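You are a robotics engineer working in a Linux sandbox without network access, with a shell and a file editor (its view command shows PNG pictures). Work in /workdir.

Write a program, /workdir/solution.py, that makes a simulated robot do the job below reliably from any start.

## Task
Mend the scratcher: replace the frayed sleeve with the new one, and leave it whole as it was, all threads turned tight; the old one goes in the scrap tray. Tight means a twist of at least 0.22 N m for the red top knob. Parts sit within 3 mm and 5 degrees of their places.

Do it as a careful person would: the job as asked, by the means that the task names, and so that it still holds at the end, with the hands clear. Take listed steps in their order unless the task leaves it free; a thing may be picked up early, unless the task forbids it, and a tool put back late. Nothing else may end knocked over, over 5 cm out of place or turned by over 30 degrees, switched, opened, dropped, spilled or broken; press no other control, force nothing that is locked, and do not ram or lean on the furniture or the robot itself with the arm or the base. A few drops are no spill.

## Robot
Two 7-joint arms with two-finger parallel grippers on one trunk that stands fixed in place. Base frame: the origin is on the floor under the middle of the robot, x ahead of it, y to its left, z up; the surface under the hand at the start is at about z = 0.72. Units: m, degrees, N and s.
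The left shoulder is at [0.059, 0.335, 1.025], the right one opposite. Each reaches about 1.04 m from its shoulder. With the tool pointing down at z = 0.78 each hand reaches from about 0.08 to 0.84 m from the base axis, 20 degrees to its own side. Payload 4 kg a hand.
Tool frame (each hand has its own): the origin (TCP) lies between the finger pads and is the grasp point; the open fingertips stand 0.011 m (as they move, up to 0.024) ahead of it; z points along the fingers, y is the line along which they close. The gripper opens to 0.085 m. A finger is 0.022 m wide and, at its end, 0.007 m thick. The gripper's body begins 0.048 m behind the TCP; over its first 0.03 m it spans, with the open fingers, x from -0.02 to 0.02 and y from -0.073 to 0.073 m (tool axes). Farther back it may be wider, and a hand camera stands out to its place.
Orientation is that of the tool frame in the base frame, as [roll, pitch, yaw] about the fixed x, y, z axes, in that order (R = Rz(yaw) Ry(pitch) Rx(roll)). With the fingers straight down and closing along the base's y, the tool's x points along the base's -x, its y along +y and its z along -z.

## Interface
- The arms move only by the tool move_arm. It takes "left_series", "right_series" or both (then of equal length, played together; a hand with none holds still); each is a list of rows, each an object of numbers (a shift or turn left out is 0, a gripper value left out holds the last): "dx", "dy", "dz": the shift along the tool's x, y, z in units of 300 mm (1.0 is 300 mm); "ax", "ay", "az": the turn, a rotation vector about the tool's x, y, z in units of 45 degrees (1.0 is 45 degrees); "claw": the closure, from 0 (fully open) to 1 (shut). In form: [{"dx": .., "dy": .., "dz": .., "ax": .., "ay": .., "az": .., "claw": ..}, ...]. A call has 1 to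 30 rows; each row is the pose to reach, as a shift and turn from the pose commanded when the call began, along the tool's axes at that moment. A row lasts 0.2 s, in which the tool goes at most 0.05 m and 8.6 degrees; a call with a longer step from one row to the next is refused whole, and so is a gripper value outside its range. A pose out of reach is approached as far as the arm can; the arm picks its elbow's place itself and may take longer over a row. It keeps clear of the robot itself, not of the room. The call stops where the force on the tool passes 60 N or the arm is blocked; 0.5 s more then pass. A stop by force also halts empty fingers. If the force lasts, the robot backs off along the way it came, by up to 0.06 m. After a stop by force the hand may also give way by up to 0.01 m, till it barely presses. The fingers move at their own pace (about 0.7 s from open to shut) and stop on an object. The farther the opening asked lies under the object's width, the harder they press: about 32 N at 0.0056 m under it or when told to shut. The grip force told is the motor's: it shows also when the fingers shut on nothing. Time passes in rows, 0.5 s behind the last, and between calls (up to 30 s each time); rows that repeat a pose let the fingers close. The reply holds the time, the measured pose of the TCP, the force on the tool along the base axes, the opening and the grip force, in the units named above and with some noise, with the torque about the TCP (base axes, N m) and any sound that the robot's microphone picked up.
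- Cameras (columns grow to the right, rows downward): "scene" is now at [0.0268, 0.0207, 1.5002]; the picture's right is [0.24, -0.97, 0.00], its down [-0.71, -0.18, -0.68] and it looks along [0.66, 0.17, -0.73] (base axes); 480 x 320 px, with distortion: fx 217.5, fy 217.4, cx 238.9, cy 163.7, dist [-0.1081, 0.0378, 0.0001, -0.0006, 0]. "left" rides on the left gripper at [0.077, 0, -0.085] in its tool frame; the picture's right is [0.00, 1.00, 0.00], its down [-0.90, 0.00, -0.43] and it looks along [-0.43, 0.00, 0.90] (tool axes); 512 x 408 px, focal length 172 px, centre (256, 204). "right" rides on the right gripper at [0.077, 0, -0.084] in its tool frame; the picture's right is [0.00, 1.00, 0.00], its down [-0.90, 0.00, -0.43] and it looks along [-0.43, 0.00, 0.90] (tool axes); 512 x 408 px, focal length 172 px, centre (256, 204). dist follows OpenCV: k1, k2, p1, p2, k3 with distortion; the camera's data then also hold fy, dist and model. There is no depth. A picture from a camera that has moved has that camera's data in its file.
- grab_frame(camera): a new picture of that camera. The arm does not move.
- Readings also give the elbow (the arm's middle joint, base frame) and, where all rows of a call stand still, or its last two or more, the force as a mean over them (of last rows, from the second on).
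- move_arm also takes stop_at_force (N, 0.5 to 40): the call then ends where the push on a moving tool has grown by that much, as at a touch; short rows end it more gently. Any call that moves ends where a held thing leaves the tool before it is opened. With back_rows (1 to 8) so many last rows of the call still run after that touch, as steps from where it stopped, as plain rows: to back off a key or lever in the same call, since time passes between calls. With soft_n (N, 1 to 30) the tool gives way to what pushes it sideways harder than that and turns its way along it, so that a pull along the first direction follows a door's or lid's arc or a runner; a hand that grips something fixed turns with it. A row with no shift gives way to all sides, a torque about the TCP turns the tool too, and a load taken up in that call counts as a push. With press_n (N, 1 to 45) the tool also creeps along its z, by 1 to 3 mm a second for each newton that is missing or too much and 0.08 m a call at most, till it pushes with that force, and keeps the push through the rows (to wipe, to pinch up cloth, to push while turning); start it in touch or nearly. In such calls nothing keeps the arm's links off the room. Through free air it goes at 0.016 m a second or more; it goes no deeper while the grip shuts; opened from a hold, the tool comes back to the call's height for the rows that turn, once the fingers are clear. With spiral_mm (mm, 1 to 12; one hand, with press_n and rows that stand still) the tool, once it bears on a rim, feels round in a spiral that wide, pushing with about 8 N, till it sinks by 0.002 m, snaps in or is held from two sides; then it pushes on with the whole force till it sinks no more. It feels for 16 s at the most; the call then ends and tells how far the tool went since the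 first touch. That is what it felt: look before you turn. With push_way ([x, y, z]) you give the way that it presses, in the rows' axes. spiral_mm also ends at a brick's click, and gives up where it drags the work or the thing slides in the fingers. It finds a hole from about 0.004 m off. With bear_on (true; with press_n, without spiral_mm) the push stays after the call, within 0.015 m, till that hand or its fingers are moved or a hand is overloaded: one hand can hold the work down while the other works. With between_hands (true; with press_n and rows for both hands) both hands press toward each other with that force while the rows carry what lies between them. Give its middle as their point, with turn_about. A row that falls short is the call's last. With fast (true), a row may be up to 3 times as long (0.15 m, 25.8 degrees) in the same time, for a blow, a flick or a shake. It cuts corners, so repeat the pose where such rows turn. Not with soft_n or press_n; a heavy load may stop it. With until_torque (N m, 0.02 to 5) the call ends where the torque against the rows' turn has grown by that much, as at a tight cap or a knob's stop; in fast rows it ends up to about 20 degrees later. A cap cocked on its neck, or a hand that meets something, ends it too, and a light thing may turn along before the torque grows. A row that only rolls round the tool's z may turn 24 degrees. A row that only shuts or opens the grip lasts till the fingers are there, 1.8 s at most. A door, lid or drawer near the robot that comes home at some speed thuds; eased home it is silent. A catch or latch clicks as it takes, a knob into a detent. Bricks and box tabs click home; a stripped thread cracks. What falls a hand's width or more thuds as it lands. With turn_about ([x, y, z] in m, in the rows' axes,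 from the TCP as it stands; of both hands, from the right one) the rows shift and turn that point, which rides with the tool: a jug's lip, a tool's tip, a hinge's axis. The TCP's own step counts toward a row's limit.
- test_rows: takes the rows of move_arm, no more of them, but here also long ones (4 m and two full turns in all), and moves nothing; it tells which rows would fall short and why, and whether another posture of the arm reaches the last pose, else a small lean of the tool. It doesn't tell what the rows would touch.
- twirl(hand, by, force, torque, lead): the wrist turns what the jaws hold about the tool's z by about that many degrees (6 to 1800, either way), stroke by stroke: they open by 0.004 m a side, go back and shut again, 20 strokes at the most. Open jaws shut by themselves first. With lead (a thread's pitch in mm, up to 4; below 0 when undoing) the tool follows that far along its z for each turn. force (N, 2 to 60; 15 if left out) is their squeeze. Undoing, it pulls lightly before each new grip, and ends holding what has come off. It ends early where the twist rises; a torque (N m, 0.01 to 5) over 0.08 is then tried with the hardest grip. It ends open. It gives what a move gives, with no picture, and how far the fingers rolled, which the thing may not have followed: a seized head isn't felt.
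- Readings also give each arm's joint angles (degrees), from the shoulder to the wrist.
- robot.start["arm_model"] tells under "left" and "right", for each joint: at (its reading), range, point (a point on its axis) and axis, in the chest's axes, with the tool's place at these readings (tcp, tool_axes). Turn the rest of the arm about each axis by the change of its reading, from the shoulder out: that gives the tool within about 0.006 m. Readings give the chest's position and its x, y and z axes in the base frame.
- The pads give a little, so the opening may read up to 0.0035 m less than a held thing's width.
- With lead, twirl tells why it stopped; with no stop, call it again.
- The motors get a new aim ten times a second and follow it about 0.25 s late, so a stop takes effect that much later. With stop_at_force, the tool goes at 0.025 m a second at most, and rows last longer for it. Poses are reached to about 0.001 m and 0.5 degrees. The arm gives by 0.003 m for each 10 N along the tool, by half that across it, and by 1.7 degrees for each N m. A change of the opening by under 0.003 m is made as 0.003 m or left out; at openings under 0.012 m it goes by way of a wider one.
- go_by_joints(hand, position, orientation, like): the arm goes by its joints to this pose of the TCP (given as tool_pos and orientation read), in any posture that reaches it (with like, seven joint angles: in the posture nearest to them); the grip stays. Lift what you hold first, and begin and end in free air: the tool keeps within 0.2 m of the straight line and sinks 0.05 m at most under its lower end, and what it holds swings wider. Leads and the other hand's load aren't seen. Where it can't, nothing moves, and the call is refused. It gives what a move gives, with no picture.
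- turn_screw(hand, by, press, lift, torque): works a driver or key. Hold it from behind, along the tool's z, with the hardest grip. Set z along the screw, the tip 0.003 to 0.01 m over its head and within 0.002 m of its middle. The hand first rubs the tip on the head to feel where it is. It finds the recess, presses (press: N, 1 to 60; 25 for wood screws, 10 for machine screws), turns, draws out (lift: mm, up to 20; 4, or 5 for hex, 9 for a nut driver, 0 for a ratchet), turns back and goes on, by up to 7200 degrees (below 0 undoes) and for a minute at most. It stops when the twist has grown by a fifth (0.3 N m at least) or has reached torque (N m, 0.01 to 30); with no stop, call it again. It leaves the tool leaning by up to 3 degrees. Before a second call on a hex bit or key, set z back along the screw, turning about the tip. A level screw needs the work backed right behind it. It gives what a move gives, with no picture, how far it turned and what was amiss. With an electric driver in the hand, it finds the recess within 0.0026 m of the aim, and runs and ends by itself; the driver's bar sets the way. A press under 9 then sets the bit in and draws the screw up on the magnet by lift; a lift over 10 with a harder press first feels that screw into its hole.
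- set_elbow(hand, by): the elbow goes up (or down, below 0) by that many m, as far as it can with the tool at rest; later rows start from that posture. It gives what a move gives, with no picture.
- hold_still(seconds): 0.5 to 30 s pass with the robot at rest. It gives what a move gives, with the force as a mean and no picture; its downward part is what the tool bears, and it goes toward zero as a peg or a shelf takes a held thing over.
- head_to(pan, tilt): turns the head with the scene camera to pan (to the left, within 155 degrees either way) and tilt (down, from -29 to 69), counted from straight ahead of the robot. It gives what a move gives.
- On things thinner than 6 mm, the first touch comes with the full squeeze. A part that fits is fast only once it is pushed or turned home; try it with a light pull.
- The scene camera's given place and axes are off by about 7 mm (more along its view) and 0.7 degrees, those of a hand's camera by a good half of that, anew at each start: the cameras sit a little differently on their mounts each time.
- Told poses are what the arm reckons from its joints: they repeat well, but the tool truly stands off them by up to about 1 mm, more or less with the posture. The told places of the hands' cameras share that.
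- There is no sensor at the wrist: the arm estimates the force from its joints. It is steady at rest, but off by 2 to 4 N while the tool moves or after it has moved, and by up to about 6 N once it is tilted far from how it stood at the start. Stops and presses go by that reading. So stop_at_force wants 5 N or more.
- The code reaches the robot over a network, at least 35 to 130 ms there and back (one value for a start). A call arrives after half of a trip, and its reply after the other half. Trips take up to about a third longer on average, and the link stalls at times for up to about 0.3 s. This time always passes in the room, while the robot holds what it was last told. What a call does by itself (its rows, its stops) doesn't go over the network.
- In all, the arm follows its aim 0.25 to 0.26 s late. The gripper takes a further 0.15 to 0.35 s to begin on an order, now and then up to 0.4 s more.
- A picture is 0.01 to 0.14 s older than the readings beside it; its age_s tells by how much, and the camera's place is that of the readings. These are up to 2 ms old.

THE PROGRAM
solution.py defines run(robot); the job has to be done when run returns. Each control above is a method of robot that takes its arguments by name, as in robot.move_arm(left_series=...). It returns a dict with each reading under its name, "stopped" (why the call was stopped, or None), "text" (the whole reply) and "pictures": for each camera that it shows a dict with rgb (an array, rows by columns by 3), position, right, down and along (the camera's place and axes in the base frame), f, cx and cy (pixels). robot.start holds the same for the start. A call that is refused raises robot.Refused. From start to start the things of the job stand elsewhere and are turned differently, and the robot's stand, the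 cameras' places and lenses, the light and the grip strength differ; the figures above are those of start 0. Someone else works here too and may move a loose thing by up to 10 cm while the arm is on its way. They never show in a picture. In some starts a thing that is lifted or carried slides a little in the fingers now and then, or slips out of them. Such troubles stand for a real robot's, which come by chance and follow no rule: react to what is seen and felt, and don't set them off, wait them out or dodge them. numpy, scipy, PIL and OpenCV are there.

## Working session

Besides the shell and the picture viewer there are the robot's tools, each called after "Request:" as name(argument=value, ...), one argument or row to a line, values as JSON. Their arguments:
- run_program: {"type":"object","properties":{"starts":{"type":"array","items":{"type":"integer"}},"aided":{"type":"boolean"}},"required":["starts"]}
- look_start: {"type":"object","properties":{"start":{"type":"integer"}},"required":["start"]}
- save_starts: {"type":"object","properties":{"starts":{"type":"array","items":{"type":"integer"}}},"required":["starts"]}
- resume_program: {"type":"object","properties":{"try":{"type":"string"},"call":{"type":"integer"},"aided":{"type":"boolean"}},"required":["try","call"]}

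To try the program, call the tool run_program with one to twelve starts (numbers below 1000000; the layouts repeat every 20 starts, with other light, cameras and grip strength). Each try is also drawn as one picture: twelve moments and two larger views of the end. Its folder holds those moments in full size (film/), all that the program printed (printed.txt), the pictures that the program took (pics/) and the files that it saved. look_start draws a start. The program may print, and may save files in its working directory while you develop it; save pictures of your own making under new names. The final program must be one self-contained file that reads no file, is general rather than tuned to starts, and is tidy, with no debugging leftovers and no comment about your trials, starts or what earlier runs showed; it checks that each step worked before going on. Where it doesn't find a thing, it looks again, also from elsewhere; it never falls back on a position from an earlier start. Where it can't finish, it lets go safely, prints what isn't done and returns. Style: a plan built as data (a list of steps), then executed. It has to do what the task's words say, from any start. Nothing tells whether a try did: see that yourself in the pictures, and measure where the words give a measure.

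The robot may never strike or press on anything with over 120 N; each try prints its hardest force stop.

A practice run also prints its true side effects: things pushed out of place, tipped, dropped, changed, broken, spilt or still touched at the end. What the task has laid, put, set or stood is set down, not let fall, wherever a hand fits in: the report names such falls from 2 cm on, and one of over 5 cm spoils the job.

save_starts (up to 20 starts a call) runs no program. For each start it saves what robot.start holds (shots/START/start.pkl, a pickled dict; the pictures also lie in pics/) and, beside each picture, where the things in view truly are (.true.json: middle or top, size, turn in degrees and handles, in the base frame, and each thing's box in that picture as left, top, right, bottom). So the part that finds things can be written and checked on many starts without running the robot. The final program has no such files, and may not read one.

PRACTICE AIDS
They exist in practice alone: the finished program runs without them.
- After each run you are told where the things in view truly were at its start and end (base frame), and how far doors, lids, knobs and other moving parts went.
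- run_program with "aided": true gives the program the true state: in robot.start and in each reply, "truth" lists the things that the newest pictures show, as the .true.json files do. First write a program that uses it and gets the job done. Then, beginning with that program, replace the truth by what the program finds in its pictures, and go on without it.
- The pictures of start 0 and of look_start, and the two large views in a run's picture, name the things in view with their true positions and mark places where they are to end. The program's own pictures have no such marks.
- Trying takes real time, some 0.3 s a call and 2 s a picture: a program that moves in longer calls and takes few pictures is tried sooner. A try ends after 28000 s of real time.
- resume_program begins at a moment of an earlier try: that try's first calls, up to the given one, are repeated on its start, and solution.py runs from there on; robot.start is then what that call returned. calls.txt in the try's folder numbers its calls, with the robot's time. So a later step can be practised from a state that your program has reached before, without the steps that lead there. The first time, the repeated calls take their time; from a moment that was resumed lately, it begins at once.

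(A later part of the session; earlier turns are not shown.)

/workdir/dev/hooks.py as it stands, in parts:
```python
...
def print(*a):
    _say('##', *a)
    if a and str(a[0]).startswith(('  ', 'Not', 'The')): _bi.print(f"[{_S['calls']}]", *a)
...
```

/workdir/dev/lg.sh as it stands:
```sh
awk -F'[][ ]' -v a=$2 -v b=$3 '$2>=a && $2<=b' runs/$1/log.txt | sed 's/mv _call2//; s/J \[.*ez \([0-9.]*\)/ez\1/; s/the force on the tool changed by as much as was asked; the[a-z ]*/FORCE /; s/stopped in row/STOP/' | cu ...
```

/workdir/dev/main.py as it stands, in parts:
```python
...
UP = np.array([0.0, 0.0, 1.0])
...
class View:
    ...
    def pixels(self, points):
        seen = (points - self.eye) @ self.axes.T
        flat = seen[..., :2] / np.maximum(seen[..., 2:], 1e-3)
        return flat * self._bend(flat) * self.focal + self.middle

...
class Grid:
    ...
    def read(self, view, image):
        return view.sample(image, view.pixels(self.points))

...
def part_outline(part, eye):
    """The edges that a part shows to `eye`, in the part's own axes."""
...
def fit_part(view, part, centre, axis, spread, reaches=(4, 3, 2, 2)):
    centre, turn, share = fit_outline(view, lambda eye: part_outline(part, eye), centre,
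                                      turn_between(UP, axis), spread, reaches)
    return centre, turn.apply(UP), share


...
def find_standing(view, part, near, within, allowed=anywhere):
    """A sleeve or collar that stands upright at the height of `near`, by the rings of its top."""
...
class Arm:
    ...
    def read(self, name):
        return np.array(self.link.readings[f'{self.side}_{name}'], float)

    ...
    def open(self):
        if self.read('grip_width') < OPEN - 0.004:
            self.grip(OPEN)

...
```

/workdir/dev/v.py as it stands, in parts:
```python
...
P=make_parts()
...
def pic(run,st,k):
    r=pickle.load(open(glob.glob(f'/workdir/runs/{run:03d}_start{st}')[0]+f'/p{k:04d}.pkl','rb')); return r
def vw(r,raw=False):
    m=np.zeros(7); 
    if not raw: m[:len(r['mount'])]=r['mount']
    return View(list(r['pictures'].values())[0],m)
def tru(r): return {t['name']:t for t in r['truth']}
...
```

```bash
cd /workdir && head -14 runs/018_start2/printed.txt; sh dev/lg.sh 017_start19 335 537 200 | grep -v 'see plate head' | head -150
```

```text
start (-174.0, -147.0, -161.0) 0.21
pinch 0.0475 0.17 0.08
0 hand -171.9 Tz 0.34 0.32 0.0475 (-175.0, -147.0, -161.0)
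1 hand -173.1 Tz 0.55 0.13 0.0475 (-177.0, -147.0, -161.0)
2 hand -174.8 Tz 0.25 0.29 0.0475 (-178.0, -147.0, -161.0)
3 hand -176.0 Tz 0.57 0.38 0.0475 (-179.0, -147.0, -161.0)
4 hand -177.5 Tz 0.35 0.26 0.0475 (179.0, -147.0, -161.0)
5 hand -178.9 Tz 0.44 0.47 0.0475 (178.0, -147.0, -161.0)
6 hand 179.3 Tz 0.35 0.28 0.0475 (176.0, -147.0, -161.0)
7 hand 177.7 Tz 0.33 0.24 0.0475 (175.0, -147.0, -161.0)
8 hand 176.4 Tz 0.39 0.42 0.0475 (174.0, -147.0, -161.0)
9 hand 175.2 Tz 0.59 0.48 0.0475 (172.0, -147.0, -161.0)
10 hand 173.9 Tz 0.63 0.59 0.0475 (172.0, -147.0, -161.0)
11 hand 172.3 Tz 0.61 0.42 0.0475 (171.0, -147.0, -161.0)
[335 755s]   r 1 [0.6776, -0.0544, 0.9428] F [0.7, -0.8, 0.8] Tz 0.13 w 0.0464 26.7 ez1.21  
[336 760s]   r 19 [0.6827, -0.0658, 0.9431] F [-4.0, 1.3, 1.4] Tz -0.12 w 0.046 26.5 ez1.24  
[337 761s]   r 1 [0.683, -0.0662, 0.9435] F [-1.2, 0.7, 1.2] Tz -0.16 w 0.064 0.0 ez1.24  
[338 765s]   r 19 [0.6777, -0.0537, 0.9438] F [1.9, 0.0, 2.1] Tz -0.14 w 0.064 0.0 ez1.21  
[339 767s]   r 1 [0.6774, -0.0541, 0.9436] F [-1.5, -0.5, -0.5] Tz -0.02 w 0.0464 27.1 ez1.21  
[340 772s]   r 19 [0.6829, -0.0663, 0.9438] F [-1.4, 0.8, 3.3] Tz -0.2 w 0.0464 26.5 ez1.24  
[341 773s]   r 1 [0.6828, -0.0663, 0.9437] F [-1.6, 0.5, 0.9] Tz -0.12 w 0.064 0.0 ez1.24  
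[342 777s]   r 19 [0.6776, -0.0536, 0.9444] F [-0.7, -0.9, -0.2] Tz 0.24 w 0.064 0.0 ez1.21  
[343 779s]   r 1 [0.6775, -0.0539, 0.9441] F [0.4, -0.5, -0.7] Tz 0.1 w 0.0467 27.2 ez1.21  
[344 783s]   r 19 [0.6828, -0.0667, 0.9444] F [-1.7, -0.4, 2.0] Tz -0.13 w 0.0467 27.3 ez1.24  
[345 784s]   r 1 [0.6828, -0.0667, 0.9444] F [-1.5, -0.7, 0.9] Tz -0.14 w 0.0643 0.0 ez1.24  
[346 789s]   r 19 [0.6779, -0.0538, 0.9442] F [0.5, 0.1, 0.1] Tz 0.14 w 0.0643 0.1 ez1.22  
[347 791s]   r 1 [0.6776, -0.0538, 0.9441] F [0.6, 1.1, -0.3] Tz -0.04 w 0.0467 27.3 ez1.22  
[348 795s]   r 19 [0.6824, -0.066, 0.9442] F [-1.1, -0.8, 1.5] Tz -0.2 w 0.0467 27.3 ez1.24  
[349 796s]   r 1 [0.6824, -0.0659, 0.9442] F [-1.5, 0.0, 0.9] Tz -0.18 w 0.0643 0.1 ez1.24  
[350 801s]   r 19 [0.6779, -0.0544, 0.9446] F [-0.5, 0.2, -0.8] Tz 0.12 w 0.0643 0.0 ez1.22  
[351 803s]   r 1 [0.6776, -0.0538, 0.9454] F [-0.4, -0.2, 1.4] Tz 0.07 w 0.0467 27.4 ez1.22  
[352 808s]   r 19 [0.6824, -0.0659, 0.9453] F [-0.6, -0.2, 3.0] Tz -0.05 w 0.0467 26.6 ez1.24  
[353 809s]   r 1 [0.6825, -0.0659, 0.9443] F [-0.7, 1.2, 0.6] Tz 0.04 w 0.0643 0.1 ez1.24  
[354 813s]   r 19 [0.6775, -0.0536, 0.9449] F [-0.1, -1.0, 0.9] Tz 0.1 w 0.0643 0.0 ez1.22  
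[355 815s]   r 1 [0.6778, -0.054, 0.9453] F [-2.2, -0.4, 2.9] Tz -0.05 w 0.0467 26.9 ez1.22  
[356 820s]   r 19 [0.6827, -0.066, 0.9456] F [-2.1, 0.2, 1.6] Tz -0.29 w 0.0467 27.2 ez1.24  
[357 821s]   r 1 [0.6825, -0.0659, 0.9445] F [-0.8, -0.1, 0.4] Tz -0.12 w 0.0643 0.1 ez1.24  
[358 825s]   r 19 [0.6778, -0.054, 0.9448] F [2.0, -0.4, -1.0] Tz 0.12 w 0.0643 0.1 ez1.22  
[359 827s]   r 1 [0.6779, -0.0542, 0.9446] F [1.9, 0.6, -0.2] Tz 0.02 w 0.0467 26.9 ez1.22  
[360 832s]   r 19 [0.6828, -0.0656, 0.9449] F [-1.6, 0.3, 1.0] Tz -0.21 w 0.0467 27.2 ez1.24  
[361 833s]   r 1 [0.6826, -0.0651, 0.9447] F [-2.0, 0.5, 1.2] Tz -0.19 w 0.0643 0.2 ez1.24  
[362 834s]   r 1 [0.682, -0.0652, 0.9447] F [-0.5, 1.0, 1.4] Tz -0.09 w 0.0643 0.0 ez1.26  
[363 836s]   r 1 [0.682, -0.0652, 0.945] F [-0.5, 1.0, 1.5] Tz -0.09 w 0.0476 27.6 ez1.26  
[363 836s] ##   the hand cannot turn the knob
[364 838s]   r 1 [0.682, -0.0652, 0.945] F [-0.3, 1.1, 1.3] Tz -0.07 w 0.0853 0.1 ez1.26  
[365 839s]   r 3 [0.682, -0.0653, 0.9741] F [-2.1, 0.2, 0.4] Tz -0.39 w 0.0853 0.1 ez1.27  
[367 841s]   r 6 [0.671, -0.1076, 0.9734] F [-1.1, 0.2, 1.7] Tz -0.13 w 0.0853 0.0 ez1.35  
[368 841s]  see find_ball red knob (0.3 0.6 -0.0) 1.00 lean 0/0 h 0
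[368 841s]  see plate hand (0.5 2.4) 0.49 0.61
[369 844s]   r 6 [0.6789, -0.0646, 0.9446] F [-0.7, -1.8, 1.0] Tz -0.03 w 0.0853 0.1 ez1.33  
[370 844s]  see find_ball red knob (0.2 0.7 -0.3) 1.00 lean 0/0 h 0
[370 844s]  see plate hand (1.3 2.8) 0.49 0.73
[371 845s]   r 1 [0.6789, -0.0645, 0.9442] F [-2.0, -2.1, 0.9] Tz -0.05 w 0.0643 0.0 ez1.33  
[372 847s]   r 5 [0.6825, -0.0653, 0.9441] F [-1.1, 0.5, 0.8] Tz -0.11 w 0.0643 0.0 ez1.24  
[373 848s]   r 1 [0.6825, -0.0651, 0.9441] F [0.0, -0.1, 1.1] Tz -0.09 w 0.0467 17.9 ez1.24  
[374 853s]   r 19 [0.6777, -0.0546, 0.9435] F [2.5, -3.5, -0.2] Tz 0.27 w 0.0464 16.2 ez1.21  
[376 855s]   r 1 [0.6766, -0.0531, 0.9434] F [0.5, 0.0, -0.4] Tz 0.05 w 0.0643 0.1 ez1.21  
[377 856s] ## twist 0.2 0
[378 861s]   r 19 [0.6827, -0.0643, 0.9436] F [-1.6, 0.2, 0.4] Tz -0.31 w 0.0643 0.0 ez1.24  
[379 863s]   r 1 [0.6823, -0.0643, 0.9435] F [-1.3, 0.8, 0.1] Tz -0.26 w 0.046 27.1 ez1.24  
[380 868s]   r 17 [0.6804, -0.0643, 0.9435] F [3.0, 2.1, -1.3] Tz -0.21 w 0.046 27.1 ez1.31  
[382 870s]   r 1 [0.6794, -0.0643, 0.9437] F [-1.4, 1.0, -0.3] Tz -0.3 w 0.064 0.0 ez1.31  
[383 871s] ## nip 0.13
[384 873s]   r 1 [0.6804, -0.0647, 0.9438] F [1.7, -0.1, 0.1] Tz -0.26 w 0.046 27.3 ez1.31  
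[385 877s]   r 17 [0.6785, -0.0638, 0.9438] F [2.4, 0.9, -0.6] Tz -0.16 w 0.046 27.6 ez1.36  
[387 879s]   r 1 [0.6772, -0.0637, 0.9439] F [0.7, 1.0, 1.2] Tz -0.17 w 0.064 0.1 ez1.36  
[388 880s] ## nip 0.03
[389 882s]   r 1 [0.678, -0.0642, 0.9438] F [1.9, -1.4, 1.5] Tz -0.21 w 0.046 27.2 ez1.36  
[390 886s]   r 17 [0.6764, -0.062, 0.9441] F [3.6, -2.6, 2.0] Tz -0.02 w 0.046 27.0 ez1.37  
[392 889s]   r 1 [0.6752, -0.0612, 0.9435] F [-0.4, 0.2, -0.5] Tz -0.15 w 0.064 0.0 ez1.37  
[393 890s] ## nip 0.16
[394 892s]   r 1 [0.6757, -0.0622, 0.9438] F [-0.1, -2.2, 0.0] Tz -0.09 w 0.046 27.0 ez1.37  
[395 896s]   r 17 [0.675, -0.0593, 0.9436] F [1.9, -2.3, 0.3] Tz -0.05 w 0.046 27.1 ez1.35  
[397 898s]   r 1 [0.6745, -0.0584, 0.9434] F [-1.1, 0.2, 1.2] Tz -0.05 w 0.064 0.1 ez1.35  
[398 899s] ## nip -0.01
[399 900s]   r 1 [0.6746, -0.0585, 0.9435] F [-1.0, 0.0, 1.4] Tz -0.03 w 0.0853 0.1 ez1.35  
[400 901s]   r 2 [0.631, -0.0587, 0.9679] F [0.5, 0.6, -1.0] Tz 0.02 w 0.0853 0.1 ez1.37  
[401 901s]  see find_ball red knob (0.2 1.7 -0.2) 1.00 lean 0/0 h 0
[401 901s]  see plate hand (1.1 2.5) 0.76 0.80
[402 904s]   r 11 [0.6598, -0.1047, 0.9741] F [-0.1, 0.4, 0.7] Tz -0.07 w 0.0853 0.0 ez1.35  
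[403 904s]  see find_ball red knob (0.2 1.3 0.1) 0.98 lean 0/0 h 0
[403 904s]  see plate hand (0.4 2.2) 0.51 0.65
[404 907s]   r 6 [0.6782, -0.0652, 0.9428] F [-1.6, 0.1, 0.4] Tz -0.28 w 0.0853 0.1 ez1.33  
[405 907s]  see find_ball red knob (0.2 1.1 -0.0) 1.00 lean 0/0 h 0
[405 907s]  see plate hand (1.2 2.5) 0.48 0.75
[406 908s]   r 1 [0.6781, -0.0653, 0.9431] F [-1.5, 0.4, 0.4] Tz -0.29 w 0.064 0.0 ez1.33  
[407 912s]   r 15 [0.677, -0.0536, 0.9426] F [0.3, 0.2, -0.2] Tz 0.13 w 0.064 0.0 ez1.22  
[408 914s]   r 1 [0.6766, -0.0536, 0.943] F [0.9, -0.3, 0.3] Tz 0.09 w 0.0472 26.9 ez1.22  
[409 918s]   r 19 [0.6828, -0.0669, 0.9441] F [-2.3, -1.6, 0.6] Tz -0.18 w 0.0472 27.7 ez1.24  
[410 920s]   r 1 [0.6821, -0.0654, 0.9435] F [-1.1, 0.6, 1.1] Tz -0.19 w 0.064 0.1 ez1.24  
[411 924s]   r 19 [0.6771, -0.0527, 0.9433] F [0.7, -1.0, -0.2] Tz 0.16 w 0.064 0.2 ez1.21  
[412 926s]   r 1 [0.6767, -0.0532, 0.9438] F [0.3, -0.4, -0.5] Tz 0.08 w 0.0472 26.3 ez1.21  
[413 930s]   r 19 [0.6822, -0.0661, 0.9441] F [0.3, 0.4, 0.6] Tz -0.16 w 0.0467 26.0 ez1.24  
[414 932s]   r 1 [0.6822, -0.066, 0.9441] F [-1.3, 0.4, 0.5] Tz -0.08 w 0.0643 0.0 ez1.24  
[415 936s]   r 19 [0.6765, -0.0539, 0.9436] F [1.1, -0.3, -0.5] Tz 0.05 w 0.0643 0.1 ez1.21  
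[416 938s]   r 1 [0.6763, -0.053, 0.9436] F [-0.2, 1.7, 0.7] Tz -0.01 w 0.046 27.0 ez1.21  
[417 942s]   r 19 [0.6829, -0.067, 0.945] F [-1.5, -2.1, 0.0] Tz -0.1 w 0.046 26.7 ez1.24  
[418 943s]   r 1 [0.6827, -0.066, 0.9441] F [-0.9, -0.9, 1.3] Tz -0.17 w 0.064 0.1 ez1.24  
[419 948s]   r 19 [0.6764, -0.0529, 0.9451] F [1.7, -0.6, -0.7] Tz -0.06 w 0.064 0.1 ez1.21  
[420 950s]   r 1 [0.6764, -0.0529, 0.9449] F [1.0, -1.0, -0.5] Tz 0.02 w 0.0464 27.8 ez1.21  
[421 954s]   r 19 [0.6825, -0.0667, 0.9452] F [-0.6, -0.4, 3.2] Tz -0.1 w 0.0464 26.9 ez1.24  
[422 955s]   r 1 [0.6826, -0.0656, 0.9439] F [-1.0, 1.1, 0.0] Tz -0.05 w 0.0643 0.1 ez1.24  
[423 960s]   r 19 [0.6765, -0.0526, 0.9444] F [2.1, -0.3, -1.6] Tz -0.13 w 0.0643 0.0 ez1.21  
[424 962s]   r 1 [0.6765, -0.0528, 0.9444] F [2.1, -0.5, -1.3] Tz -0.13 w 0.0464 27.4 ez1.21  
[425 966s]   r 19 [0.6825, -0.0668, 0.9449] F [0.3, -0.9, 1.9] Tz -0.01 w 0.0464 26.9 ez1.24  
[426 967s]   r 1 [0.6821, -0.0663, 0.9446] F [-1.0, 0.3, 1.9] Tz -0.15 w 0.0643 0.1 ez1.24  
[427 972s]   r 19 [0.6766, -0.0526, 0.9444] F [0.4, -0.5, 0.1] Tz 0.07 w 0.0643 0.0 ez1.22  
[428 974s]   r 1 [0.6767, -0.0529, 0.9451] F [0.9, -0.3, 3.2] Tz -0.07 w 0.0467 27.8 ez1.22  
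[429 978s]   r 19 [0.6825, -0.067, 0.9454] F [-1.5, -3.2, 1.8] Tz -0.27 w 0.0464 27.1 ez1.24  
[430 979s]   r 1 [0.6821, -0.0662, 0.9446] F [-0.6, 0.3, 0.6] Tz -0.16 w 0.0643 0.1 ez1.24  
[431 981s]   r 5 [0.6772, -0.066, 0.9449] F [-0.6, 1.8, -0.8] Tz -0.35 w 0.0643 0.0 ez1.33  
[432 983s]   r 1 [0.6782, -0.0661, 0.9446] F [-1.3, -0.7, 1.8] Tz -0.41 w 0.0476 27.7 ez1.33  
[433 984s]   r 5 [0.6827, -0.0666, 0.945] F [-1.3, -1.8, 1.1] Tz -0.16 w 0.0476 27.6 ez1.24  
[434 985s]   r 1 [0.6825, -0.0661, 0.9448] F [0.0, 0.1, 1.0] Tz -0.11 w 0.0643 0.0 ez1.24  
[435 987s]   r 1 [0.6825, -0.0661, 0.945] F [-0.1, -0.1, 1.0] Tz -0.11 w 0.0476 27.4 ez1.24  
[436 989s]   r 6 [0.6824, -0.0664, 0.9608] F [-0.5, -0.6, 0.0] Tz -0.32 w 0.0476 26.6 ez1.24   load err (0.2 0.8 0.3) tilt 0 est 0.3
[436 989s]  spot red knob right [ 0.6  -0.25  0.74] 0.0s
[437 993s]   r 17 [0.595, -0.2564, 0.7917] F [0.8, 1.1, -0.5] Tz -0.13 w 0.0476 26.6 ez1.28   load err (0.8 -0.1 0.3) tilt 1 est 0.5
[438 996s]   r 13 [0.5962, -0.2562, 0.7449] F [-1.5, 0.4, 0.8] Tz -0.07 w 0.0476 27.5 ez1.25 STOP 12 (right hand): FORCE (1.0 0.1 -0.6) tilt 0 est 0.4
[439 997s]   r 1 [0.5952, -0.2565, 0.7451] F [0.3, 0.4, 0.2] Tz 0.03 w 0.0853 0.0 ez1.25  
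[440 998s]   r 3 [0.5732, -0.2931, 0.7701] F [0.3, 0.6, -0.1] Tz -0.12 w 0.0853 0.0 ez1.27  
[441 998s]  see find_ball red knob (1.0 1.1 -2.4) 0.92 lean 0/0 h 0
[441 998s] ##   the knob did not run down its thread
[442 1007s]   r 21 [0.5732, -0.2935, 0.9741] F [0.4, 0.3, -0.7] Tz -0.22 w 0.0853 0.1 ez1.39  
[444 1010s]   r 9 [0.5259, -0.3732, 0.8196] F [-0.3, 0.7, -0.5] Tz -0.07 w 0.0853 0.1 ez1.34  
[446 1013s]   r 14 [0.6662, -0.351, 0.8203] F [-0.4, 0.1, -0.9] Tz -0.21 w 0.0853 0.0 ez1.28  
[448 1017s]   r 16 [0.4761, -0.2393, 0.8201] F [0.2, 0.7, 0.7] Tz -0.02 w 0.0853 0.1 ez1.36  
[450 1021s]   r 14 [0.6049, -0.2392, 0.8201] F [0.5, 0.9, 0.1] Tz -0.15 w 0.0853 0.0 ez1.32  
[451 1021s]  see knob_pose red knob (0.9 1.0 -0.8) -0.11 lean 50/0 h -145
[452 1024s]   r 10 [0.6634, -0.1238, 0.9738] F [-0.6, 0.3, 1.2] Tz -0.15 w 0.0853 0.1 ez1.34  
[453 1024s]  see plate hand (0.1 2.2) 0.61 0.65
[454 1024s]   r 1 [0.6512, -0.1219, 0.9738] F [-0.2, 0.2, -0.7] Tz -0.16 w 0.0853 0.0 ez1.35  
[455 1024s]  see plate hand (0.1 2.5) 0.62 0.67
[456 1028s]   r 8 [0.5539, -0.3274, 0.9744] F [0.1, 0.5, 0.5] Tz 0.0 w 0.0853 0.0 ez1.38  
[457 1028s]  see find_ball red knob (2.0 3.5 -8.5) 1.00 lean 0/0 h 0
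[458 1037s]   r 21 [0.573, -0.2905, 0.7695] F [1.5, 0.8, 0.0] Tz -0.06 w 0.0853 0.0 ez1.26  
[459 1037s]  see find_ball red knob (0.8 0.9 -1.4) 0.98 lean 0/0 h 0
[460 1040s]   r 5 [0.5946, -0.2548, 0.7447] F [-1.2, -0.4, 0.2] Tz -0.01 w 0.0853 0.0 ez1.24  
[461 1040s]  see find_ball red knob (0.4 0.7 -2.0) 0.97 lean 0/0 h 0
[462 1042s]   r 1 [0.5945, -0.255, 0.745] F [-0.5, 0.2, -0.3] Tz 0.0 w 0.0472 27.2 ez1.24  
[463 1046s]   r 18 [0.6783, -0.0643, 0.9605] F [0.0, -1.5, 0.9] Tz -0.12 w 0.0472 27.4 ez1.33   load err (1.2 0.0 -0.0) tilt 0 est 0.3
[464 1046s]  see find_ball red knob (0.6 1.0 -0.7) 0.93 lean 0/0 h 0
[464 1046s]  see load red knob change (-0.6 1.0 -0.6) err (0.6 1.0 -0.7) lean 0.3 true 0
[465 1047s]   r 1 [0.6795, -0.0649, 0.9583] F [-1.7, 0.3, 0.0] Tz -0.24 w 0.0472 27.3 ez1.33   load err (0.8 1.4 0.2) tilt 0 est 0.2
[466 1047s] ##   the scratcher has been moved
[466 1047s]  spot red knob right [ 0.6  -0.25  0.74] 0.0s
[467 1050s]   r 16 [0.5968, -0.2565, 0.7926] F [-1.4, 0.1, -0.8] Tz -0.37 w 0.0467 25.4 ez1.28   load err (0.9 1.6 -0.5) tilt 0 est 0.1
[468 1054s]   r 13 [0.5977, -0.2569, 0.745] F [-0.4, 0.1, 0.5] Tz -0.08 w 0.0467 25.5 ez1.24 STOP 12 (right hand): FORCE (0.8 1.1 -1.1) tilt 0 est 0.0
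[469 1055s]   r 1 [0.5976, -0.2569, 0.7449] F [-0.3, 0.5, 0.2] Tz -0.07 w 0.0853 0.0 ez1.24  
[470 1056s]   r 3 [0.5754, -0.294, 0.7698] F [-0.2, 1.7, 0.5] Tz -0.36 w 0.0853 0.2 ez1.26  
[471 1056s]  see find_ball red knob (0.5 0.9 -1.8) 0.98 lean 0/0 h 0
[472 1065s]   r 21 [0.5744, -0.2937, 0.9746] F [-0.5, 0.5, -0.3] Tz -0.38 w 0.0853 0.0 ez1.38  
[474 1068s]   r 9 [0.5265, -0.3743, 0.819] F [-0.3, 0.6, 1.5] Tz -0.07 w 0.0853 0.0 ez1.33  
[476 1071s]   r 14 [0.6666, -0.3532, 0.82] F [-0.2, 0.7, 1.3] Tz -0.1 w 0.0853 0.0 ez1.27  
[478 1075s]   r 16 [0.4782, -0.2403, 0.8199] F [-0.4, -0.9, -0.8] Tz -0.12 w 0.0853 0.1 ez1.36  
[480 1079s]   r 14 [0.606, -0.2406, 0.8197] F [-0.3, -1.2, 2.0] Tz -0.13 w 0.0853 0.0 ez1.31  
[481 1079s]  see knob_pose red knob (0.5 0.7 -0.6) -0.09 lean 50/0 h -145
[482 1082s]   r 10 [0.663, -0.1243, 0.9744] F [-0.4, 0.2, 0.4] Tz -0.22 w 0.0853 0.0 ez1.34  
[483 1082s]  see plate hand (0.7 2.1) 0.61 0.51
[484 1083s]   r 1 [0.6522, -0.1214, 0.9739] F [0.2, 1.5, -0.2] Tz -0.12 w 0.0853 0.0 ez1.34  
[485 1083s]  see plate hand (0.5 2.2) 0.62 0.67
[486 1085s]   r 8 [0.5532, -0.3286, 0.9736] F [0.5, 0.0, -0.4] Tz -0.02 w 0.0853 0.1 ez1.38  
[487 1085s]  see find_ball red knob (1.8 3.3 -7.2) 1.00 lean 0/0 h 0
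[488 1094s]   r 21 [0.5755, -0.2922, 0.7693] F [-0.5, 1.3, -0.7] Tz -0.17 w 0.0853 0.0 ez1.26  
```

```bash
cd /workdir && sed -n '/screw the knob on/,$p' runs/017_start19/log.txt | grep -E '##|see (load|plate head|knob)' | cut -c1-130 | tr '\n' ';' | sed 's/ [0-9]*s\] ## /]/g' | cut -c1-2500; echo; echo; n=$(grep -n 'screw the knob on' runs/017_start19/log.txt | head -1 | sed 's/.*:\[\([0-9]*\).*/\1/'); sh dev/lg.sh 017_start19 $((n+18)) $((n+48)) 200; grep -h 'plate head' runs/017_start19/log.txt | cut -c1-80| tr '\n' ';'
```

```text
[222]screw the knob on tight;[230 528s]  see knob_pose red knob (0.5 1.0 -1.0) -0.09 lean 45/0 h -160;[241 550s]  see load red knob change (-1.0 0.4 -0.4) err (0.2 1.4 -0.2) lean 0.3 true 0;[243 551s]  see plate head (-11.1 -12.7) 0.72 0.72;[247 555s]  see load red knob change (0.5 -0.0 0.0) err (0.4 1.0 -0.4) lean 0.2 true 3;[249 561s]  see load red knob change (0.0 -0.5 0.6) err (-0.2 1.2 -0.2) lean 0.3 true 0;[260]twist -0.01 0;[266]twist 0.01 151;[272]twist 0.11 302;[278]twist -0.02 453;[284]twist 0.24 603;[290]nip 0.06;[295]nip 0.02;[300]nip 0.06;[305]nip 0.07;[363]  the hand cannot turn the knob;[366 839s]  see plate head (1.2 -15.8) 0.73 0.86;[377]twist 0.2 0;[383]nip 0.13;[388]nip 0.03;[393]nip 0.16;[398]nip -0.01;[441]  the knob did not run down its thread;[443 1007s]  see plate head (1.2 -15.5) 0.73 0.86;[451 1021s]  see knob_pose red knob (0.9 1.0 -0.8) -0.11 lean 50/0 h -145;[464 1046s]  see load red knob change (-0.6 1.0 -0.6) err (0.6 1.0 -0.7) lean 0.3 true 0;[466 1047s]  see plate head (1.1 -16.2) 0.73 0.89;[466]  the scratcher has been moved;[473 1065s]  see plate head (-10.1 -12.7) 0.72 0.71;[481 1079s]  see knob_pose red knob (0.5 0.7 -0.6) -0.09 lean 50/0 h -145;[494 1103s]  see load red knob change (-0.9 0.4 -0.7) err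 (0.1 0.6 -0.3) lean 0.4 true 0;[496 1104s]  see plate head (1.1 -15.8) 0.73 0.89;[496]  the scratcher has been moved;[503 1122s]  see plate head (1.3 -15.5) 0.72 0.84;[511 1136s]  see knob_pose red knob (1.0 0.3 -0.6) -0.09 lean 48/0 h -153;[524 1160s]  see load red knob change (-0.8 0.9 -0.7) err (0.1 1.4 -0.4) lean 0.0 true 0;[526 1161s]  see plate head (1.2 -16.0) 0.72 0.89;[526]  the scratcher has been moved;[528 1162s]  see load red knob change (0.1 -0.1 0.1) err (0.4 1.4 -0.4) lean 0.1 true 0;[535 1180s]  see plate head (-11.1 -12.6) 0.72 0.69;[537]Not done: screw the knob on tight; take the hands away.;


[240 550s]   r 18 [0.6803, -0.0643, 0.9599] F [-1.0, -0.4, 0.3] Tz -0.03 w 0.0476 27.1 ez1.35   load err (1.2 0.9 0.2) tilt 0 est 0.3
[241 550s]  see find_ball red knob (0.2 1.4 -0.2) 0.91 lean 0/0 h 0
[241 550s]  see load red knob change (-1.0 0.4 -0.4) err (0.2 1.4 -0.2) lean 0.3 true 0
[242 551s]   r 1 [0.6811, -0.0638, 0.9574] F [-1.8, 0.7, 0.2] Tz -0.13 w 0.0476 27.5 ez1.35   load err (0.0 0.9 -0.7) tilt 0 est 0.3
[243 551s]  see plate head (-11.1 -12.7) 0.72 0.72
[244 553s]   r 3 [0.6832, -0.0653, 0.9569] F [-0.6, -0.4, 0.9] Tz -0.16 w 0.0476 27.5 ez1.31   load err (0.1 1.7 -0.2) tilt 0 est 0.2
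[245 553s]   r 1 [0.6824, -0.0639, 0.9573] F [-0.3, 0.6, -0.4] Tz -0.15 w 0.0476 27.5 ez1.31   load err (-0.7 1.1 0.2) tilt 0 est 0.2
[246 555s]   r 7 [0.6829, -0.0639, 0.9487] F [-0.6, 0.8, 0.4] Tz -0.03 w 0.0476 27.1 ez1.31 STOP 4 (right hand): FORCE (-0.2 1.1 -0.4) tilt 3 est 0.2
[247 555s]  see find_ball red knob (0.4 1.0 -0.4) 0.90 lean 0/3 h 0
[247 555s]  see load red knob change (0.5 -0.0 0.0) err (0.4 1.0 -0.4) lean 0.2 true 3
[248 561s]   r 3 [0.6814, -0.0653, 0.9442] F [-0.9, 0.5, 1.5] Tz -0.08 w 0.0476 26.7 ez1.31 STOP 3 (right hand): it sank and bears again, or is held from two sides; the com the right tool went since t
[249 561s]  see find_ball red knob (-0.2 1.2 -0.2) 0.88 lean 0/0 h 0
[249 561s]  see load red knob change (0.0 -0.5 0.6) err (-0.2 1.2 -0.2) lean 0.3 true 0
[250 562s]   r 1 [0.6814, -0.0653, 0.9442] F [-0.5, 0.7, 1.2] Tz -0.06 w 0.0476 27.6 ez1.31  
[251 566s]   r 17 [0.6784, -0.0548, 0.9433] F [0.8, -1.2, 4.7] Tz 0.07 w 0.0476 27.1 ez1.18  
[253 568s]   r 1 [0.6775, -0.0539, 0.9411] F [0.1, 0.1, 0.5] Tz 0.12 w 0.0643 0.1 ez1.18  
[255 574s]   r 19 [0.683, -0.0643, 0.941] F [-0.9, -0.4, 1.2] Tz -0.1 w 0.0643 0.0 ez1.24  
[256 575s]   r 1 [0.6829, -0.0639, 0.9411] F [-0.7, 0.5, 1.2] Tz -0.09 w 0.0472 18.4 ez1.24  
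[257 579s]   r 19 [0.6793, -0.0561, 0.9403] F [1.8, -0.9, 0.7] Tz 0.0 w 0.0472 17.4 ez1.2  
[259 582s]   r 1 [0.6782, -0.0542, 0.9404] F [2.1, -1.4, 0.1] Tz 0.02 w 0.064 0.0 ez1.2  
[260 583s] ## twist -0.01 0
[261 587s]   r 19 [0.6823, -0.063, 0.9409] F [-0.4, 0.0, -0.1] Tz -0.19 w 0.064 0.1 ez1.24  
[262 588s]   r 1 [0.683, -0.064, 0.941] F [0.7, 0.8, 0.5] Tz -0.45 w 0.0467 17.5 ez1.24  
[263 593s]   r 19 [0.6797, -0.0565, 0.9403] F [5.4, -0.7, 0.4] Tz 0.0 w 0.0464 16.1 ez1.21  
[265 595s]   r 1 [0.678, -0.0547, 0.9396] F [0.5, 0.9, -0.3] Tz 0.04 w 0.0643 0.0 ez1.2  
[266 596s] ## twist 0.01 151
[267 600s]   r 19 [0.6816, -0.063, 0.9403] F [-1.5, 0.1, 0.2] Tz -0.29 w 0.0643 0.0 ez1.24  
[268 602s]   r 1 [0.6827, -0.063, 0.9407] F [0.4, -0.5, 0.6] Tz -0.39 w 0.046 17.9 ez1.24  
[269 606s]   r 19 [0.6801, -0.0573, 0.9395] F [4.1, -2.0, 0.1] Tz 0.16 w 0.046 18.1 ez1.2  
[4 8s]  see plate head (-11.0 -12.3) 0.74 0.72;[16 33s]  see plate head (-10.7 -12.3) 0.73 0.74;[28 53s]  see plate head (-10.7 -12.6) 0.74 0.74;[177 414s]  see plate head (-16.3 -11.8) 0.72 0.82;[197 459s]  see plate head (-14.7 -12.7) 0.67 0.74;[216 496s]  see plate head (-10.9 -13.0) 0.70 0.78;[243 551s]  see plate head (-11.1 -12.7) 0.72 0.72;[366 839s]  see plate head (1.2 -15.8) 0.73 0.86;[443 1007s]  see plate head (1.2 -15.5) 0.73 0.86;[466 1047s]  see plate head (1.1 -16.2) 0.73 0.89;[473 1065s]  see plate head (-10.1 -12.7) 0.72 0.71;[496 1104s]  see plate head (1.1 -15.8) 0.73 0.89;[503 1122s]  see plate head (1.3 -15.5) 0.72 0.84;[526 1161s]  see plate head (1.2 -16.0) 0.72 0.89;[535 1180s]  see plate head (-11.1 -12.6) 0.72 0.69;
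```

```bash
cd /workdir && cat dev/show.py dev/v.py; grep -h "see load" runs/01[67]_*/log.txt | cut -c1-130; python3 dev/show.py 3 1 017:12:152 017:12:146 017:12:192 017:12:244 017:1:121 017:1:133 017:1:146 017:12:202 017:3:105
```

```text
import cv2,numpy as np,sys,pickle,glob
cols=int(sys.argv[1]); sc=float(sys.argv[2]); ims=[]
for n in sys.argv[3:]:
    run,st,k=n.split(':'); d=glob.glob(f'/workdir/runs/{int(run):03d}_start{st}')[0]
    im=list(pickle.load(open(f'{d}/p{int(k):04d}.pkl','rb'))['pictures'].values())[0]['rgb'][...,::-1]
    c=np.zeros((408,512,3),np.uint8); h,w=min(408,im.shape[0]),min(512,im.shape[1]); c[:h,:w]=im[:h,:w]
    cv2.putText(c,n,(5,18),0,0.6,(0,255,255),2); ims.append(c)
while len(ims)%cols: ims.append(ims[0]*0)
m=np.vstack([np.hstack(ims[i:i+cols]) for i in range(0,len(ims),cols)])
cv2.imwrite('/workdir/pics/a.png',cv2.resize(m,None,fx=sc,fy=sc,interpolation=cv2.INTER_CUBIC if sc>1 else cv2.INTER_AREA))
import pickle,glob,json,os
exec(''.join(open(f'/workdir/dev/src/{n}.py').read() for n in ('a_head','b_vision')))
np.set_printoptions(precision=4,suppress=True,linewidth=200)
P=make_parts()
def load(f):
    r=pickle.load(open(f,'rb')); return list(r['pictures'].values())[0],{t['name']:t for t in r.get('truth',[])}
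def pic(run,st,k):
    r=pickle.load(open(glob.glob(f'/workdir/runs/{run:03d}_start{st}')[0]+f'/p{k:04d}.pkl','rb')); return r
def vw(r,raw=False):
    m=np.zeros(7); 
    if not raw: m[:len(r['mount'])]=r['mount']
    return View(list(r['pictures'].values())[0],m)
def tru(r): return {t['name']:t for t in r['truth']}
def allpics(pat,who=None):
    for f in sorted(glob.glob(f'/workdir/runs/{pat}/p[0-9]*.pkl')):
        r=pickle.load(open(f,'rb'))
        if who is None or any(w in r['who'] for w in who.split()):
            d,n=f.split('/')[-2:]; yield f"{int(d[:3])}:{d.split('start')[1]}:{int(n[1:5])}",r
[92 235s]  see load blue sleeve change (-0.4 -1.3 -2.4) err (1.1 -0.9 -2.2) lean 0.5 true 0
[106 265s]  see load wooden collar change (-0.3 -1.5 -2.9) err (1.5 -0.9 -2.8) lean 3.8 true 0
[108 266s]  see load wooden collar change (0.2 -0.1 -1.0) err (1.4 -1.0 -4.3) lean 8.2 true 0
[123 304s]  see load frayed sleeve change (-0.4 -0.8 -2.2) err (0.8 -0.6 -2.7) lean 0.2 true 0
[145 352s]  see load new sleeve change (-0.3 1.1 -3.2) err (-0.1 0.3 -3.1) lean 0.2 true 0
[164 396s]  see load wooden collar change (-0.2 -1.4 -3.2) err (0.5 -1.0 -3.8) lean 2.4 true 0
[182 428s]  see load blue sleeve change (-0.0 -0.8 -3.0) err (0.6 -1.5 -3.5) lean 0.9 true 1
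[207 474s]  see load red knob change (-0.9 -0.6 -0.2) err (1.1 -0.8 -0.0) lean 0.1 true 1
[213 480s]  see load red knob change (-0.8 -0.6 0.9) err (1.5 -0.3 0.3) lean 0.3 true 0
[92 220s]  see load blue sleeve change (1.0 -0.3 -3.0) err (1.1 0.6 -3.7) lean 2.9 true 0
[94 221s]  see load blue sleeve change (0.2 0.5 -0.3) err (0.8 0.9 -4.2) lean 2.9 true 0
[110 255s]  see load wooden collar change (-0.2 1.7 -3.3) err (0.0 1.6 -4.0) lean 3.1 true 0
[112 256s]  see load wooden collar change (0.3 -0.2 0.6) err (-0.1 1.7 -3.1) lean 3.0 true 0
[101 245s]  see load blue sleeve change (0.4 0.2 -1.6) err (1.1 -0.3 -2.0) lean 0.6 true 0
[115 274s]  see load wooden collar change (-0.8 1.7 -3.0) err (0.2 0.6 -2.8) lean 4.2 true 0
[117 275s]  see load wooden collar change (-0.7 1.3 -1.7) err (-0.7 2.3 -4.6) lean 0.9 true 0
[135 322s]  see load frayed sleeve change (-0.6 -0.6 -3.0) err (-0.7 -2.3 -3.6) lean 0.7 true 0
[183 434s]  see load new sleeve change (0.1 0.4 -2.3) err (0.1 0.6 -2.3) lean 0.7 true 0
[202 473s]  see load wooden collar change (-0.9 1.1 -2.4) err (0.5 -0.5 -2.1) lean 4.4 true 0
[236 576s]  see load wooden collar change (-0.1 1.3 -3.8) err (-0.6 2.0 -4.2) lean 3.1 true 0
[270 644s]  see load blue sleeve change (0.4 -0.5 -1.5) err (0.5 0.2 -2.6) lean 0.8 true 0
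[122 298s]  see load blue sleeve change (0.6 0.9 -3.0) err (2.1 0.3 -3.8) lean 2.9 true 0
[124 299s]  see load blue sleeve change (-0.0 -1.0 0.2) err (2.0 -0.1 -3.6) lean 3.4 true 0
[138 329s]  see load wooden collar change (-0.8 2.8 -2.5) err (0.3 1.8 -2.4) lean 2.3 true 0
[155 372s]  see load frayed sleeve change (1.3 -1.6 -3.3) err (1.3 0.0 -3.4) lean 0.4 true 0
[175 413s]  see load new sleeve change (-0.2 1.9 -3.0) err (0.5 1.1 -3.2) lean 0.9 true 1
[195 458s]  see load wooden collar change (-1.7 1.2 -4.9) err (-0.1 2.6 -2.0) lean 2.7 true 7
[214 495s]  see load blue sleeve change (0.3 -0.1 -2.9) err (0.9 0.8 -3.0) lean 3.5 true 0
[241 550s]  see load red knob change (-1.0 0.4 -0.4) err (0.2 1.4 -0.2) lean 0.3 true 0
[247 555s]  see load red knob change (0.5 -0.0 0.0) err (0.4 1.0 -0.4) lean 0.2 true 3
[249 561s]  see load red knob change (0.0 -0.5 0.6) err (-0.2 1.2 -0.2) lean 0.3 true 0
[464 1046s]  see load red knob change (-0.6 1.0 -0.6) err (0.6 1.0 -0.7) lean 0.3 true 0
[494 1103s]  see load red knob change (-0.9 0.4 -0.7) err (0.1 0.6 -0.3) lean 0.4 true 0
[524 1160s]  see load red knob change (-0.8 0.9 -0.7) err (0.1 1.4 -0.4) lean 0.0 true 0
[528 1162s]  see load red knob change (0.1 -0.1 0.1) err (0.4 1.4 -0.4) lean 0.1 true 0
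[97 241s]  see load blue sleeve change (0.9 0.6 -3.4) err (0.4 0.9 -3.9) lean 0.7 true 0
[111 271s]  see load wooden collar change (0.2 2.5 -3.2) err (-0.4 2.5 -3.5) lean 2.9 true 0
[113 272s]  see load wooden collar change (-0.1 -0.3 0.4) err (0.5 1.3 -3.1) lean 3.8 true 0
[130 314s]  see load frayed sleeve change (-0.8 -1.7 -4.3) err (-1.0 -1.7 -4.9) lean 0.5 true 0
[132 314s]  see load frayed sleeve change (0.2 -0.1 0.2) err (-1.1 -1.8 -4.5) lean 0.5 true 0
[172 408s]  see load new sleeve change (0.2 0.3 -4.1) err (0.6 0.8 -4.2) lean 0.6 true 0
[192 450s]  see load wooden collar change (0.1 2.1 -3.8) err (-0.1 1.5 -3.5) lean 2.4 true 0
[209 484s]  see load blue sleeve change (0.3 0.4 -3.0) err (0.9 1.2 -3.4) lean 1.0 true 0
[311 701s]  see load red knob change (0.4 0.5 0.2) err (0.3 0.4 0.5) lean 0.4 true 1
[317 706s]  see load red knob change (1.3 -0.5 2.4) err (1.1 -0.1 0.1) lean 0.2 true 0
[319 724s]  see load red knob change (-0.7 -0.2 -1.9) err (0.2 0.5 0.2) lean 0.2 true 0
[98 227s]  see load blue sleeve change (0.4 -1.9 -1.7) err (0.3 -2.4 -2.0) lean 4.7 true 0
[100 228s]  see load blue sleeve change (-0.4 0.0 -0.1) err (0.2 -3.2 -2.1) lean 4.7 true 0
[122 278s]  see load wooden collar change (0.6 1.9 -2.6) err (0.5 0.5 -3.1) lean 3.3 true 0
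[138 316s]  see load frayed sleeve change (-0.5 -1.5 -2.8) err (-0.7 -0.8 -3.0) lean 0.5 true 0
[173 392s]  see load new sleeve change (0.8 0.9 -3.8) err (0.6 0.3 -3.6) lean 0.4 true 0
[192 430s]  see load wooden collar change (0.1 1.1 -2.5) err (0.1 0.1 -2.7) lean 3.2 true 0
[220 478s]  see load blue sleeve change (-0.8 -1.0 -2.4) err (-0.9 -0.4 -3.5) lean 0.5 true 0
[246 526s]  see load red knob change (0.7 -0.2 0.4) err (0.1 -0.0 0.1) lean 0.1 true 0
[252 531s]  see load red knob change (0.1 -0.8 -0.4) err (0.4 -0.3 -0.1) lean 0.3 true 0
```

View /workdir/pics/a.png

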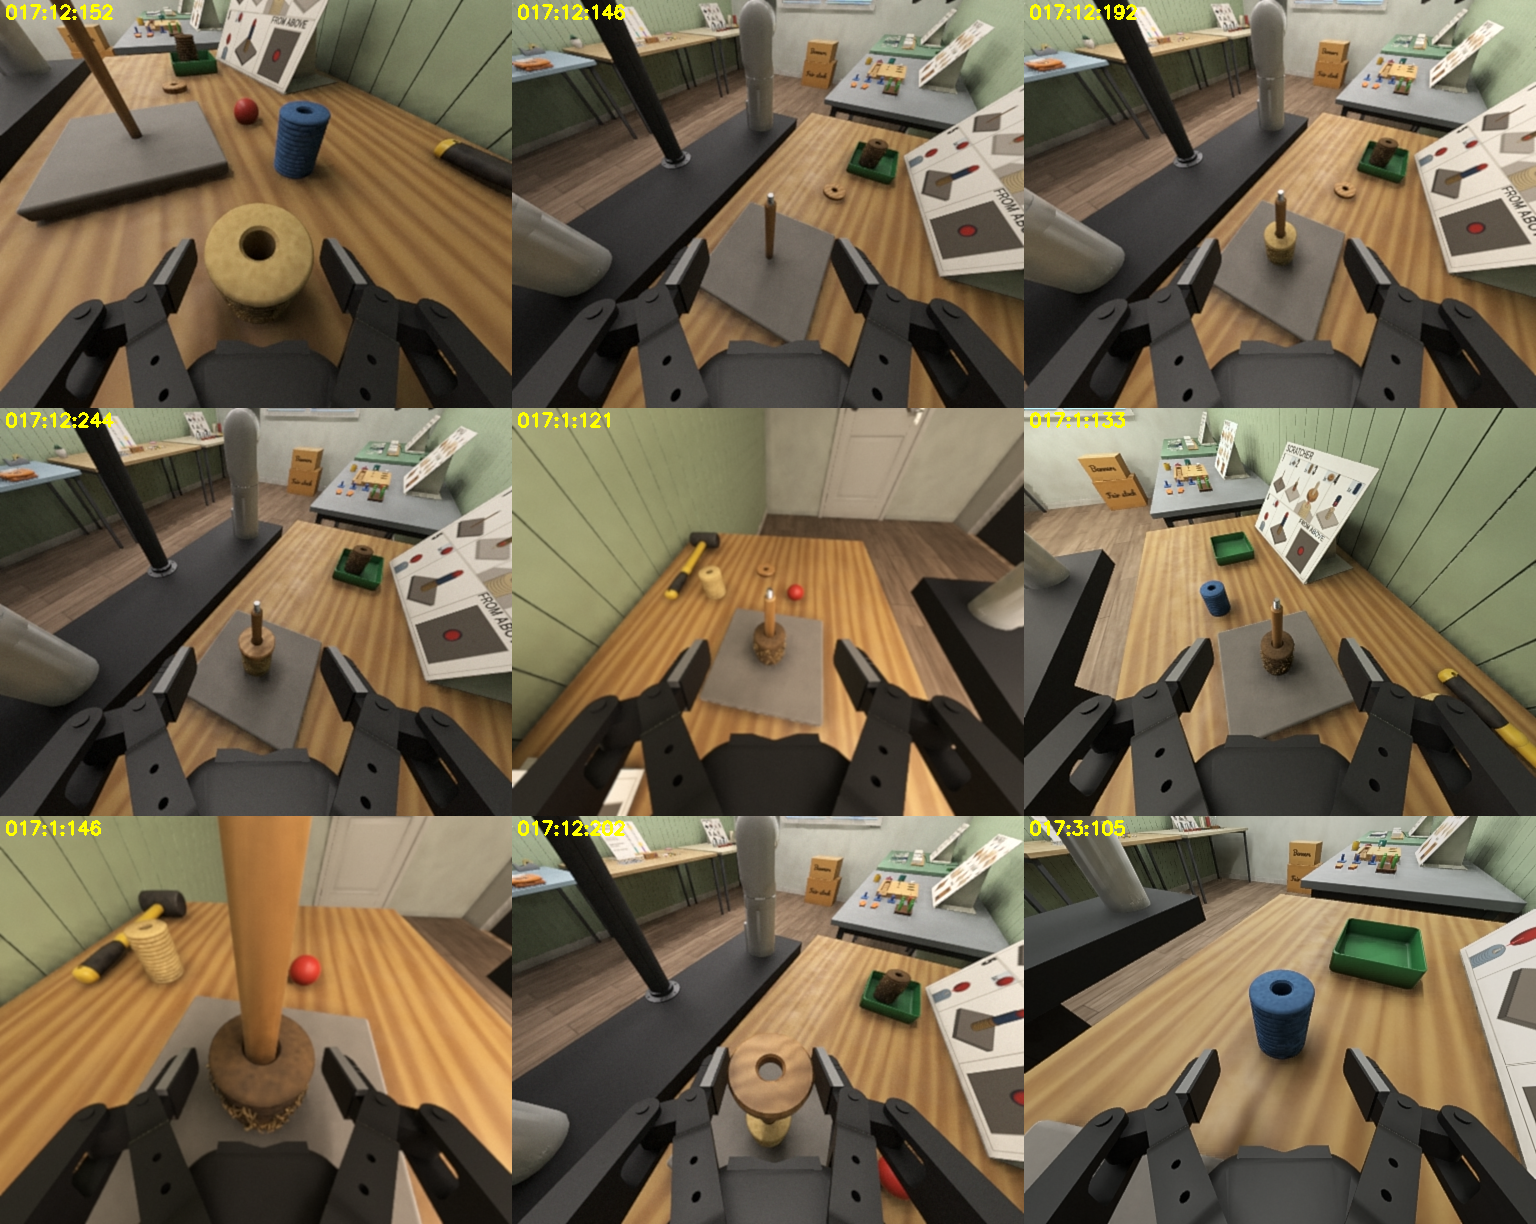

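```bash
cd /workdir && cat > dev/t1.py <<'E'
exec(open('dev/v.py').read())
N={'new':'new sleeve','blue':'blue sleeve','collar':'wooden collar','frayed':'frayed sleeve'}
tiles=[]
for run,st,k,n in [(17,12,152,'new'),(17,3,105,'blue'),(17,1,146,'frayed'),(17,12,202,'collar'),(17,12,183,'new'),(17,1,92,'blue'),(17,0,106,'collar'),(17,2,130,'frayed')]:
    r=pic(run,st,k); v=vw(r); part=P[n]; t=np.array(tru(r)[N[n]]['centre'])
    c,ax,sh=fit_part(v,part,t,UP,(0.004,0.004,0.0003,0,0,0),(3,2,2))
    f=find_standing(v,part,t,0.12)
    print(n,(c-t)*1e3,sh,f and f.score, r['parts'][n][1]-t, v.wood)
    im=v.picture['rgb'][...,::-1]; S=4
    big=cv2.resize(im,None,fx=S,fy=S,interpolation=cv2.INTER_CUBIC)
    pts,_=part_outline(part,v.eye-c)
    for p in v.pixels(c+pts): cv2.circle(big,tuple(int(x) for x in (p+0.5)*S),1,(0,255,0),-1)
    m=((v.pixels(c+UP*part.above*0.6)+0.5)*S).astype(int); big=cv2.copyMakeBorder(big,300,300,300,300,0)
    tiles.append(cv2.resize(big[m[1]:m[1]+600,m[0]+40:m[0]+560],None,fx=0.8,fy=0.8,interpolation=cv2.INTER_AREA))
cv2.imwrite('pics/a.png',np.vstack([np.hstack(tiles[:4]),np.hstack(tiles[4:])]))
E
python3 dev/t1.py; sh dev/lg.sh 017_start3 100 106;  sh dev/lg.sh 017_start3 198 203
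```

```text
new [ 0.0378  0.3878 -0.0452] 0.34375 0.8291163 [ 0.0008  0.0007 -0.0003] [0.242  0.6312 4.7662]
blue [ 0.1253 -0.0869 -0.192 ] 0.6058394160583942 None [ 0.0004 -0.0018  0.    ] [0.1769 0.4923 5.0638]
frayed [ 0.0751  0.3686 -0.0852] 0.3023255813953488 None [ 0.0006  0.0028 -0.0002] [0.3047 0.837  4.9437]
collar [-0.0796 -0.2333 -0.0123] 0.4732142857142857 0.7365551 [ 0.0683  0.253  -0.2161] [0.223  0.5579 5.0197]
new [ 0.1093  0.1371 -0.1711] 0.359375 0.87439275 [ 0.1021 -0.2542 -0.2166] [0.2067 0.5707 5.0377]
blue [-0.3653  0.9775 -0.0504] 0.328125 0.40553358 [ 0.      0.0006 -0.1025] [0.2028 0.5596 5.034 ]
collar [ 0.8406 -0.2698 -0.2175] 0.5267857142857143 0.7100127 [ 0.0016  0.0003 -0.1162] [0.2343 0.6869 5.1906]
frayed [-0.5606 -0.3029 -0.0836] 0.5083333333333333 0.578092 [-0.0003  0.0003 -0.1952] [0.2572 0.69   4.8963]
[100 228s]  see load blue sleeve change (-0.4 0.0 -0.1) err (0.2 -3.2 -2.1) lean 4.7 true 0
[101 232s]   r 19 [0.5579, 0.1311, 0.8242] F [2.9, -1.4, -2.3] Tz 0.28 w 0.0556 28.5 ez1.14   load err (0.9 -2.2 -2.1) tilt 0 est 4.6
[102 235s]   r 13 [0.5573, 0.1315, 0.7739] F [1.6, -3.1, -0.7] Tz -0.04 w 0.0556 28.4 ez1.1 STOP 13 (right hand): FORCE (1.4 -2.8 -2.4) tilt 0 est 4.6
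[103 237s]   r 1 [0.5582, 0.1314, 0.774] F [1.8, -3.3, -1.5] Tz -0.03 w 0.0852 0.1 ez1.1  
[104 238s]   r 4 [0.5849, 0.0687, 0.789] F [1.0, -0.9, -1.7] Tz 0.1 w 0.0852 0.0 ez1.11  
[105 238s]  see find_standing blue sleeve NONE
[105 238s] ##   the blue sleeve is not where it was
[106 246s]   r 19 [0.586, 0.0696, 0.9744] F [1.4, -1.9, -2.5] Tz -0.09 w 0.0852 0.0 ez1.22  
[198 439s]  see find_standing wooden collar (0.2 -3.3 -0.1) 0.57 lean 0/0 h 0
[198 439s]  see plate hand (0.9 -2.8) 0.51 0.42
[198 439s] ## put the blue sleeve back
[199 440s]   r 4 [0.5265, -0.2032, 0.9737] F [2.8, -2.6, -2.1] Tz 0.4 w 0.0852 0.0 ez1.36  
[200 440s]  see plate hand (0.1 2.0) 0.61 0.62
[201 443s]   r 8 [0.6092, 0.0171, 0.9744] F [0.9, -3.3, 0.0] Tz -0.09 w 0.0852 0.1 ez1.21  
[202 443s]  see find_standing blue sleeve NONE
[202 443s] ##   the blue sleeve is not where it was
[203 443s]  see plate head (2.6 17.4) 0.79 0.76
```

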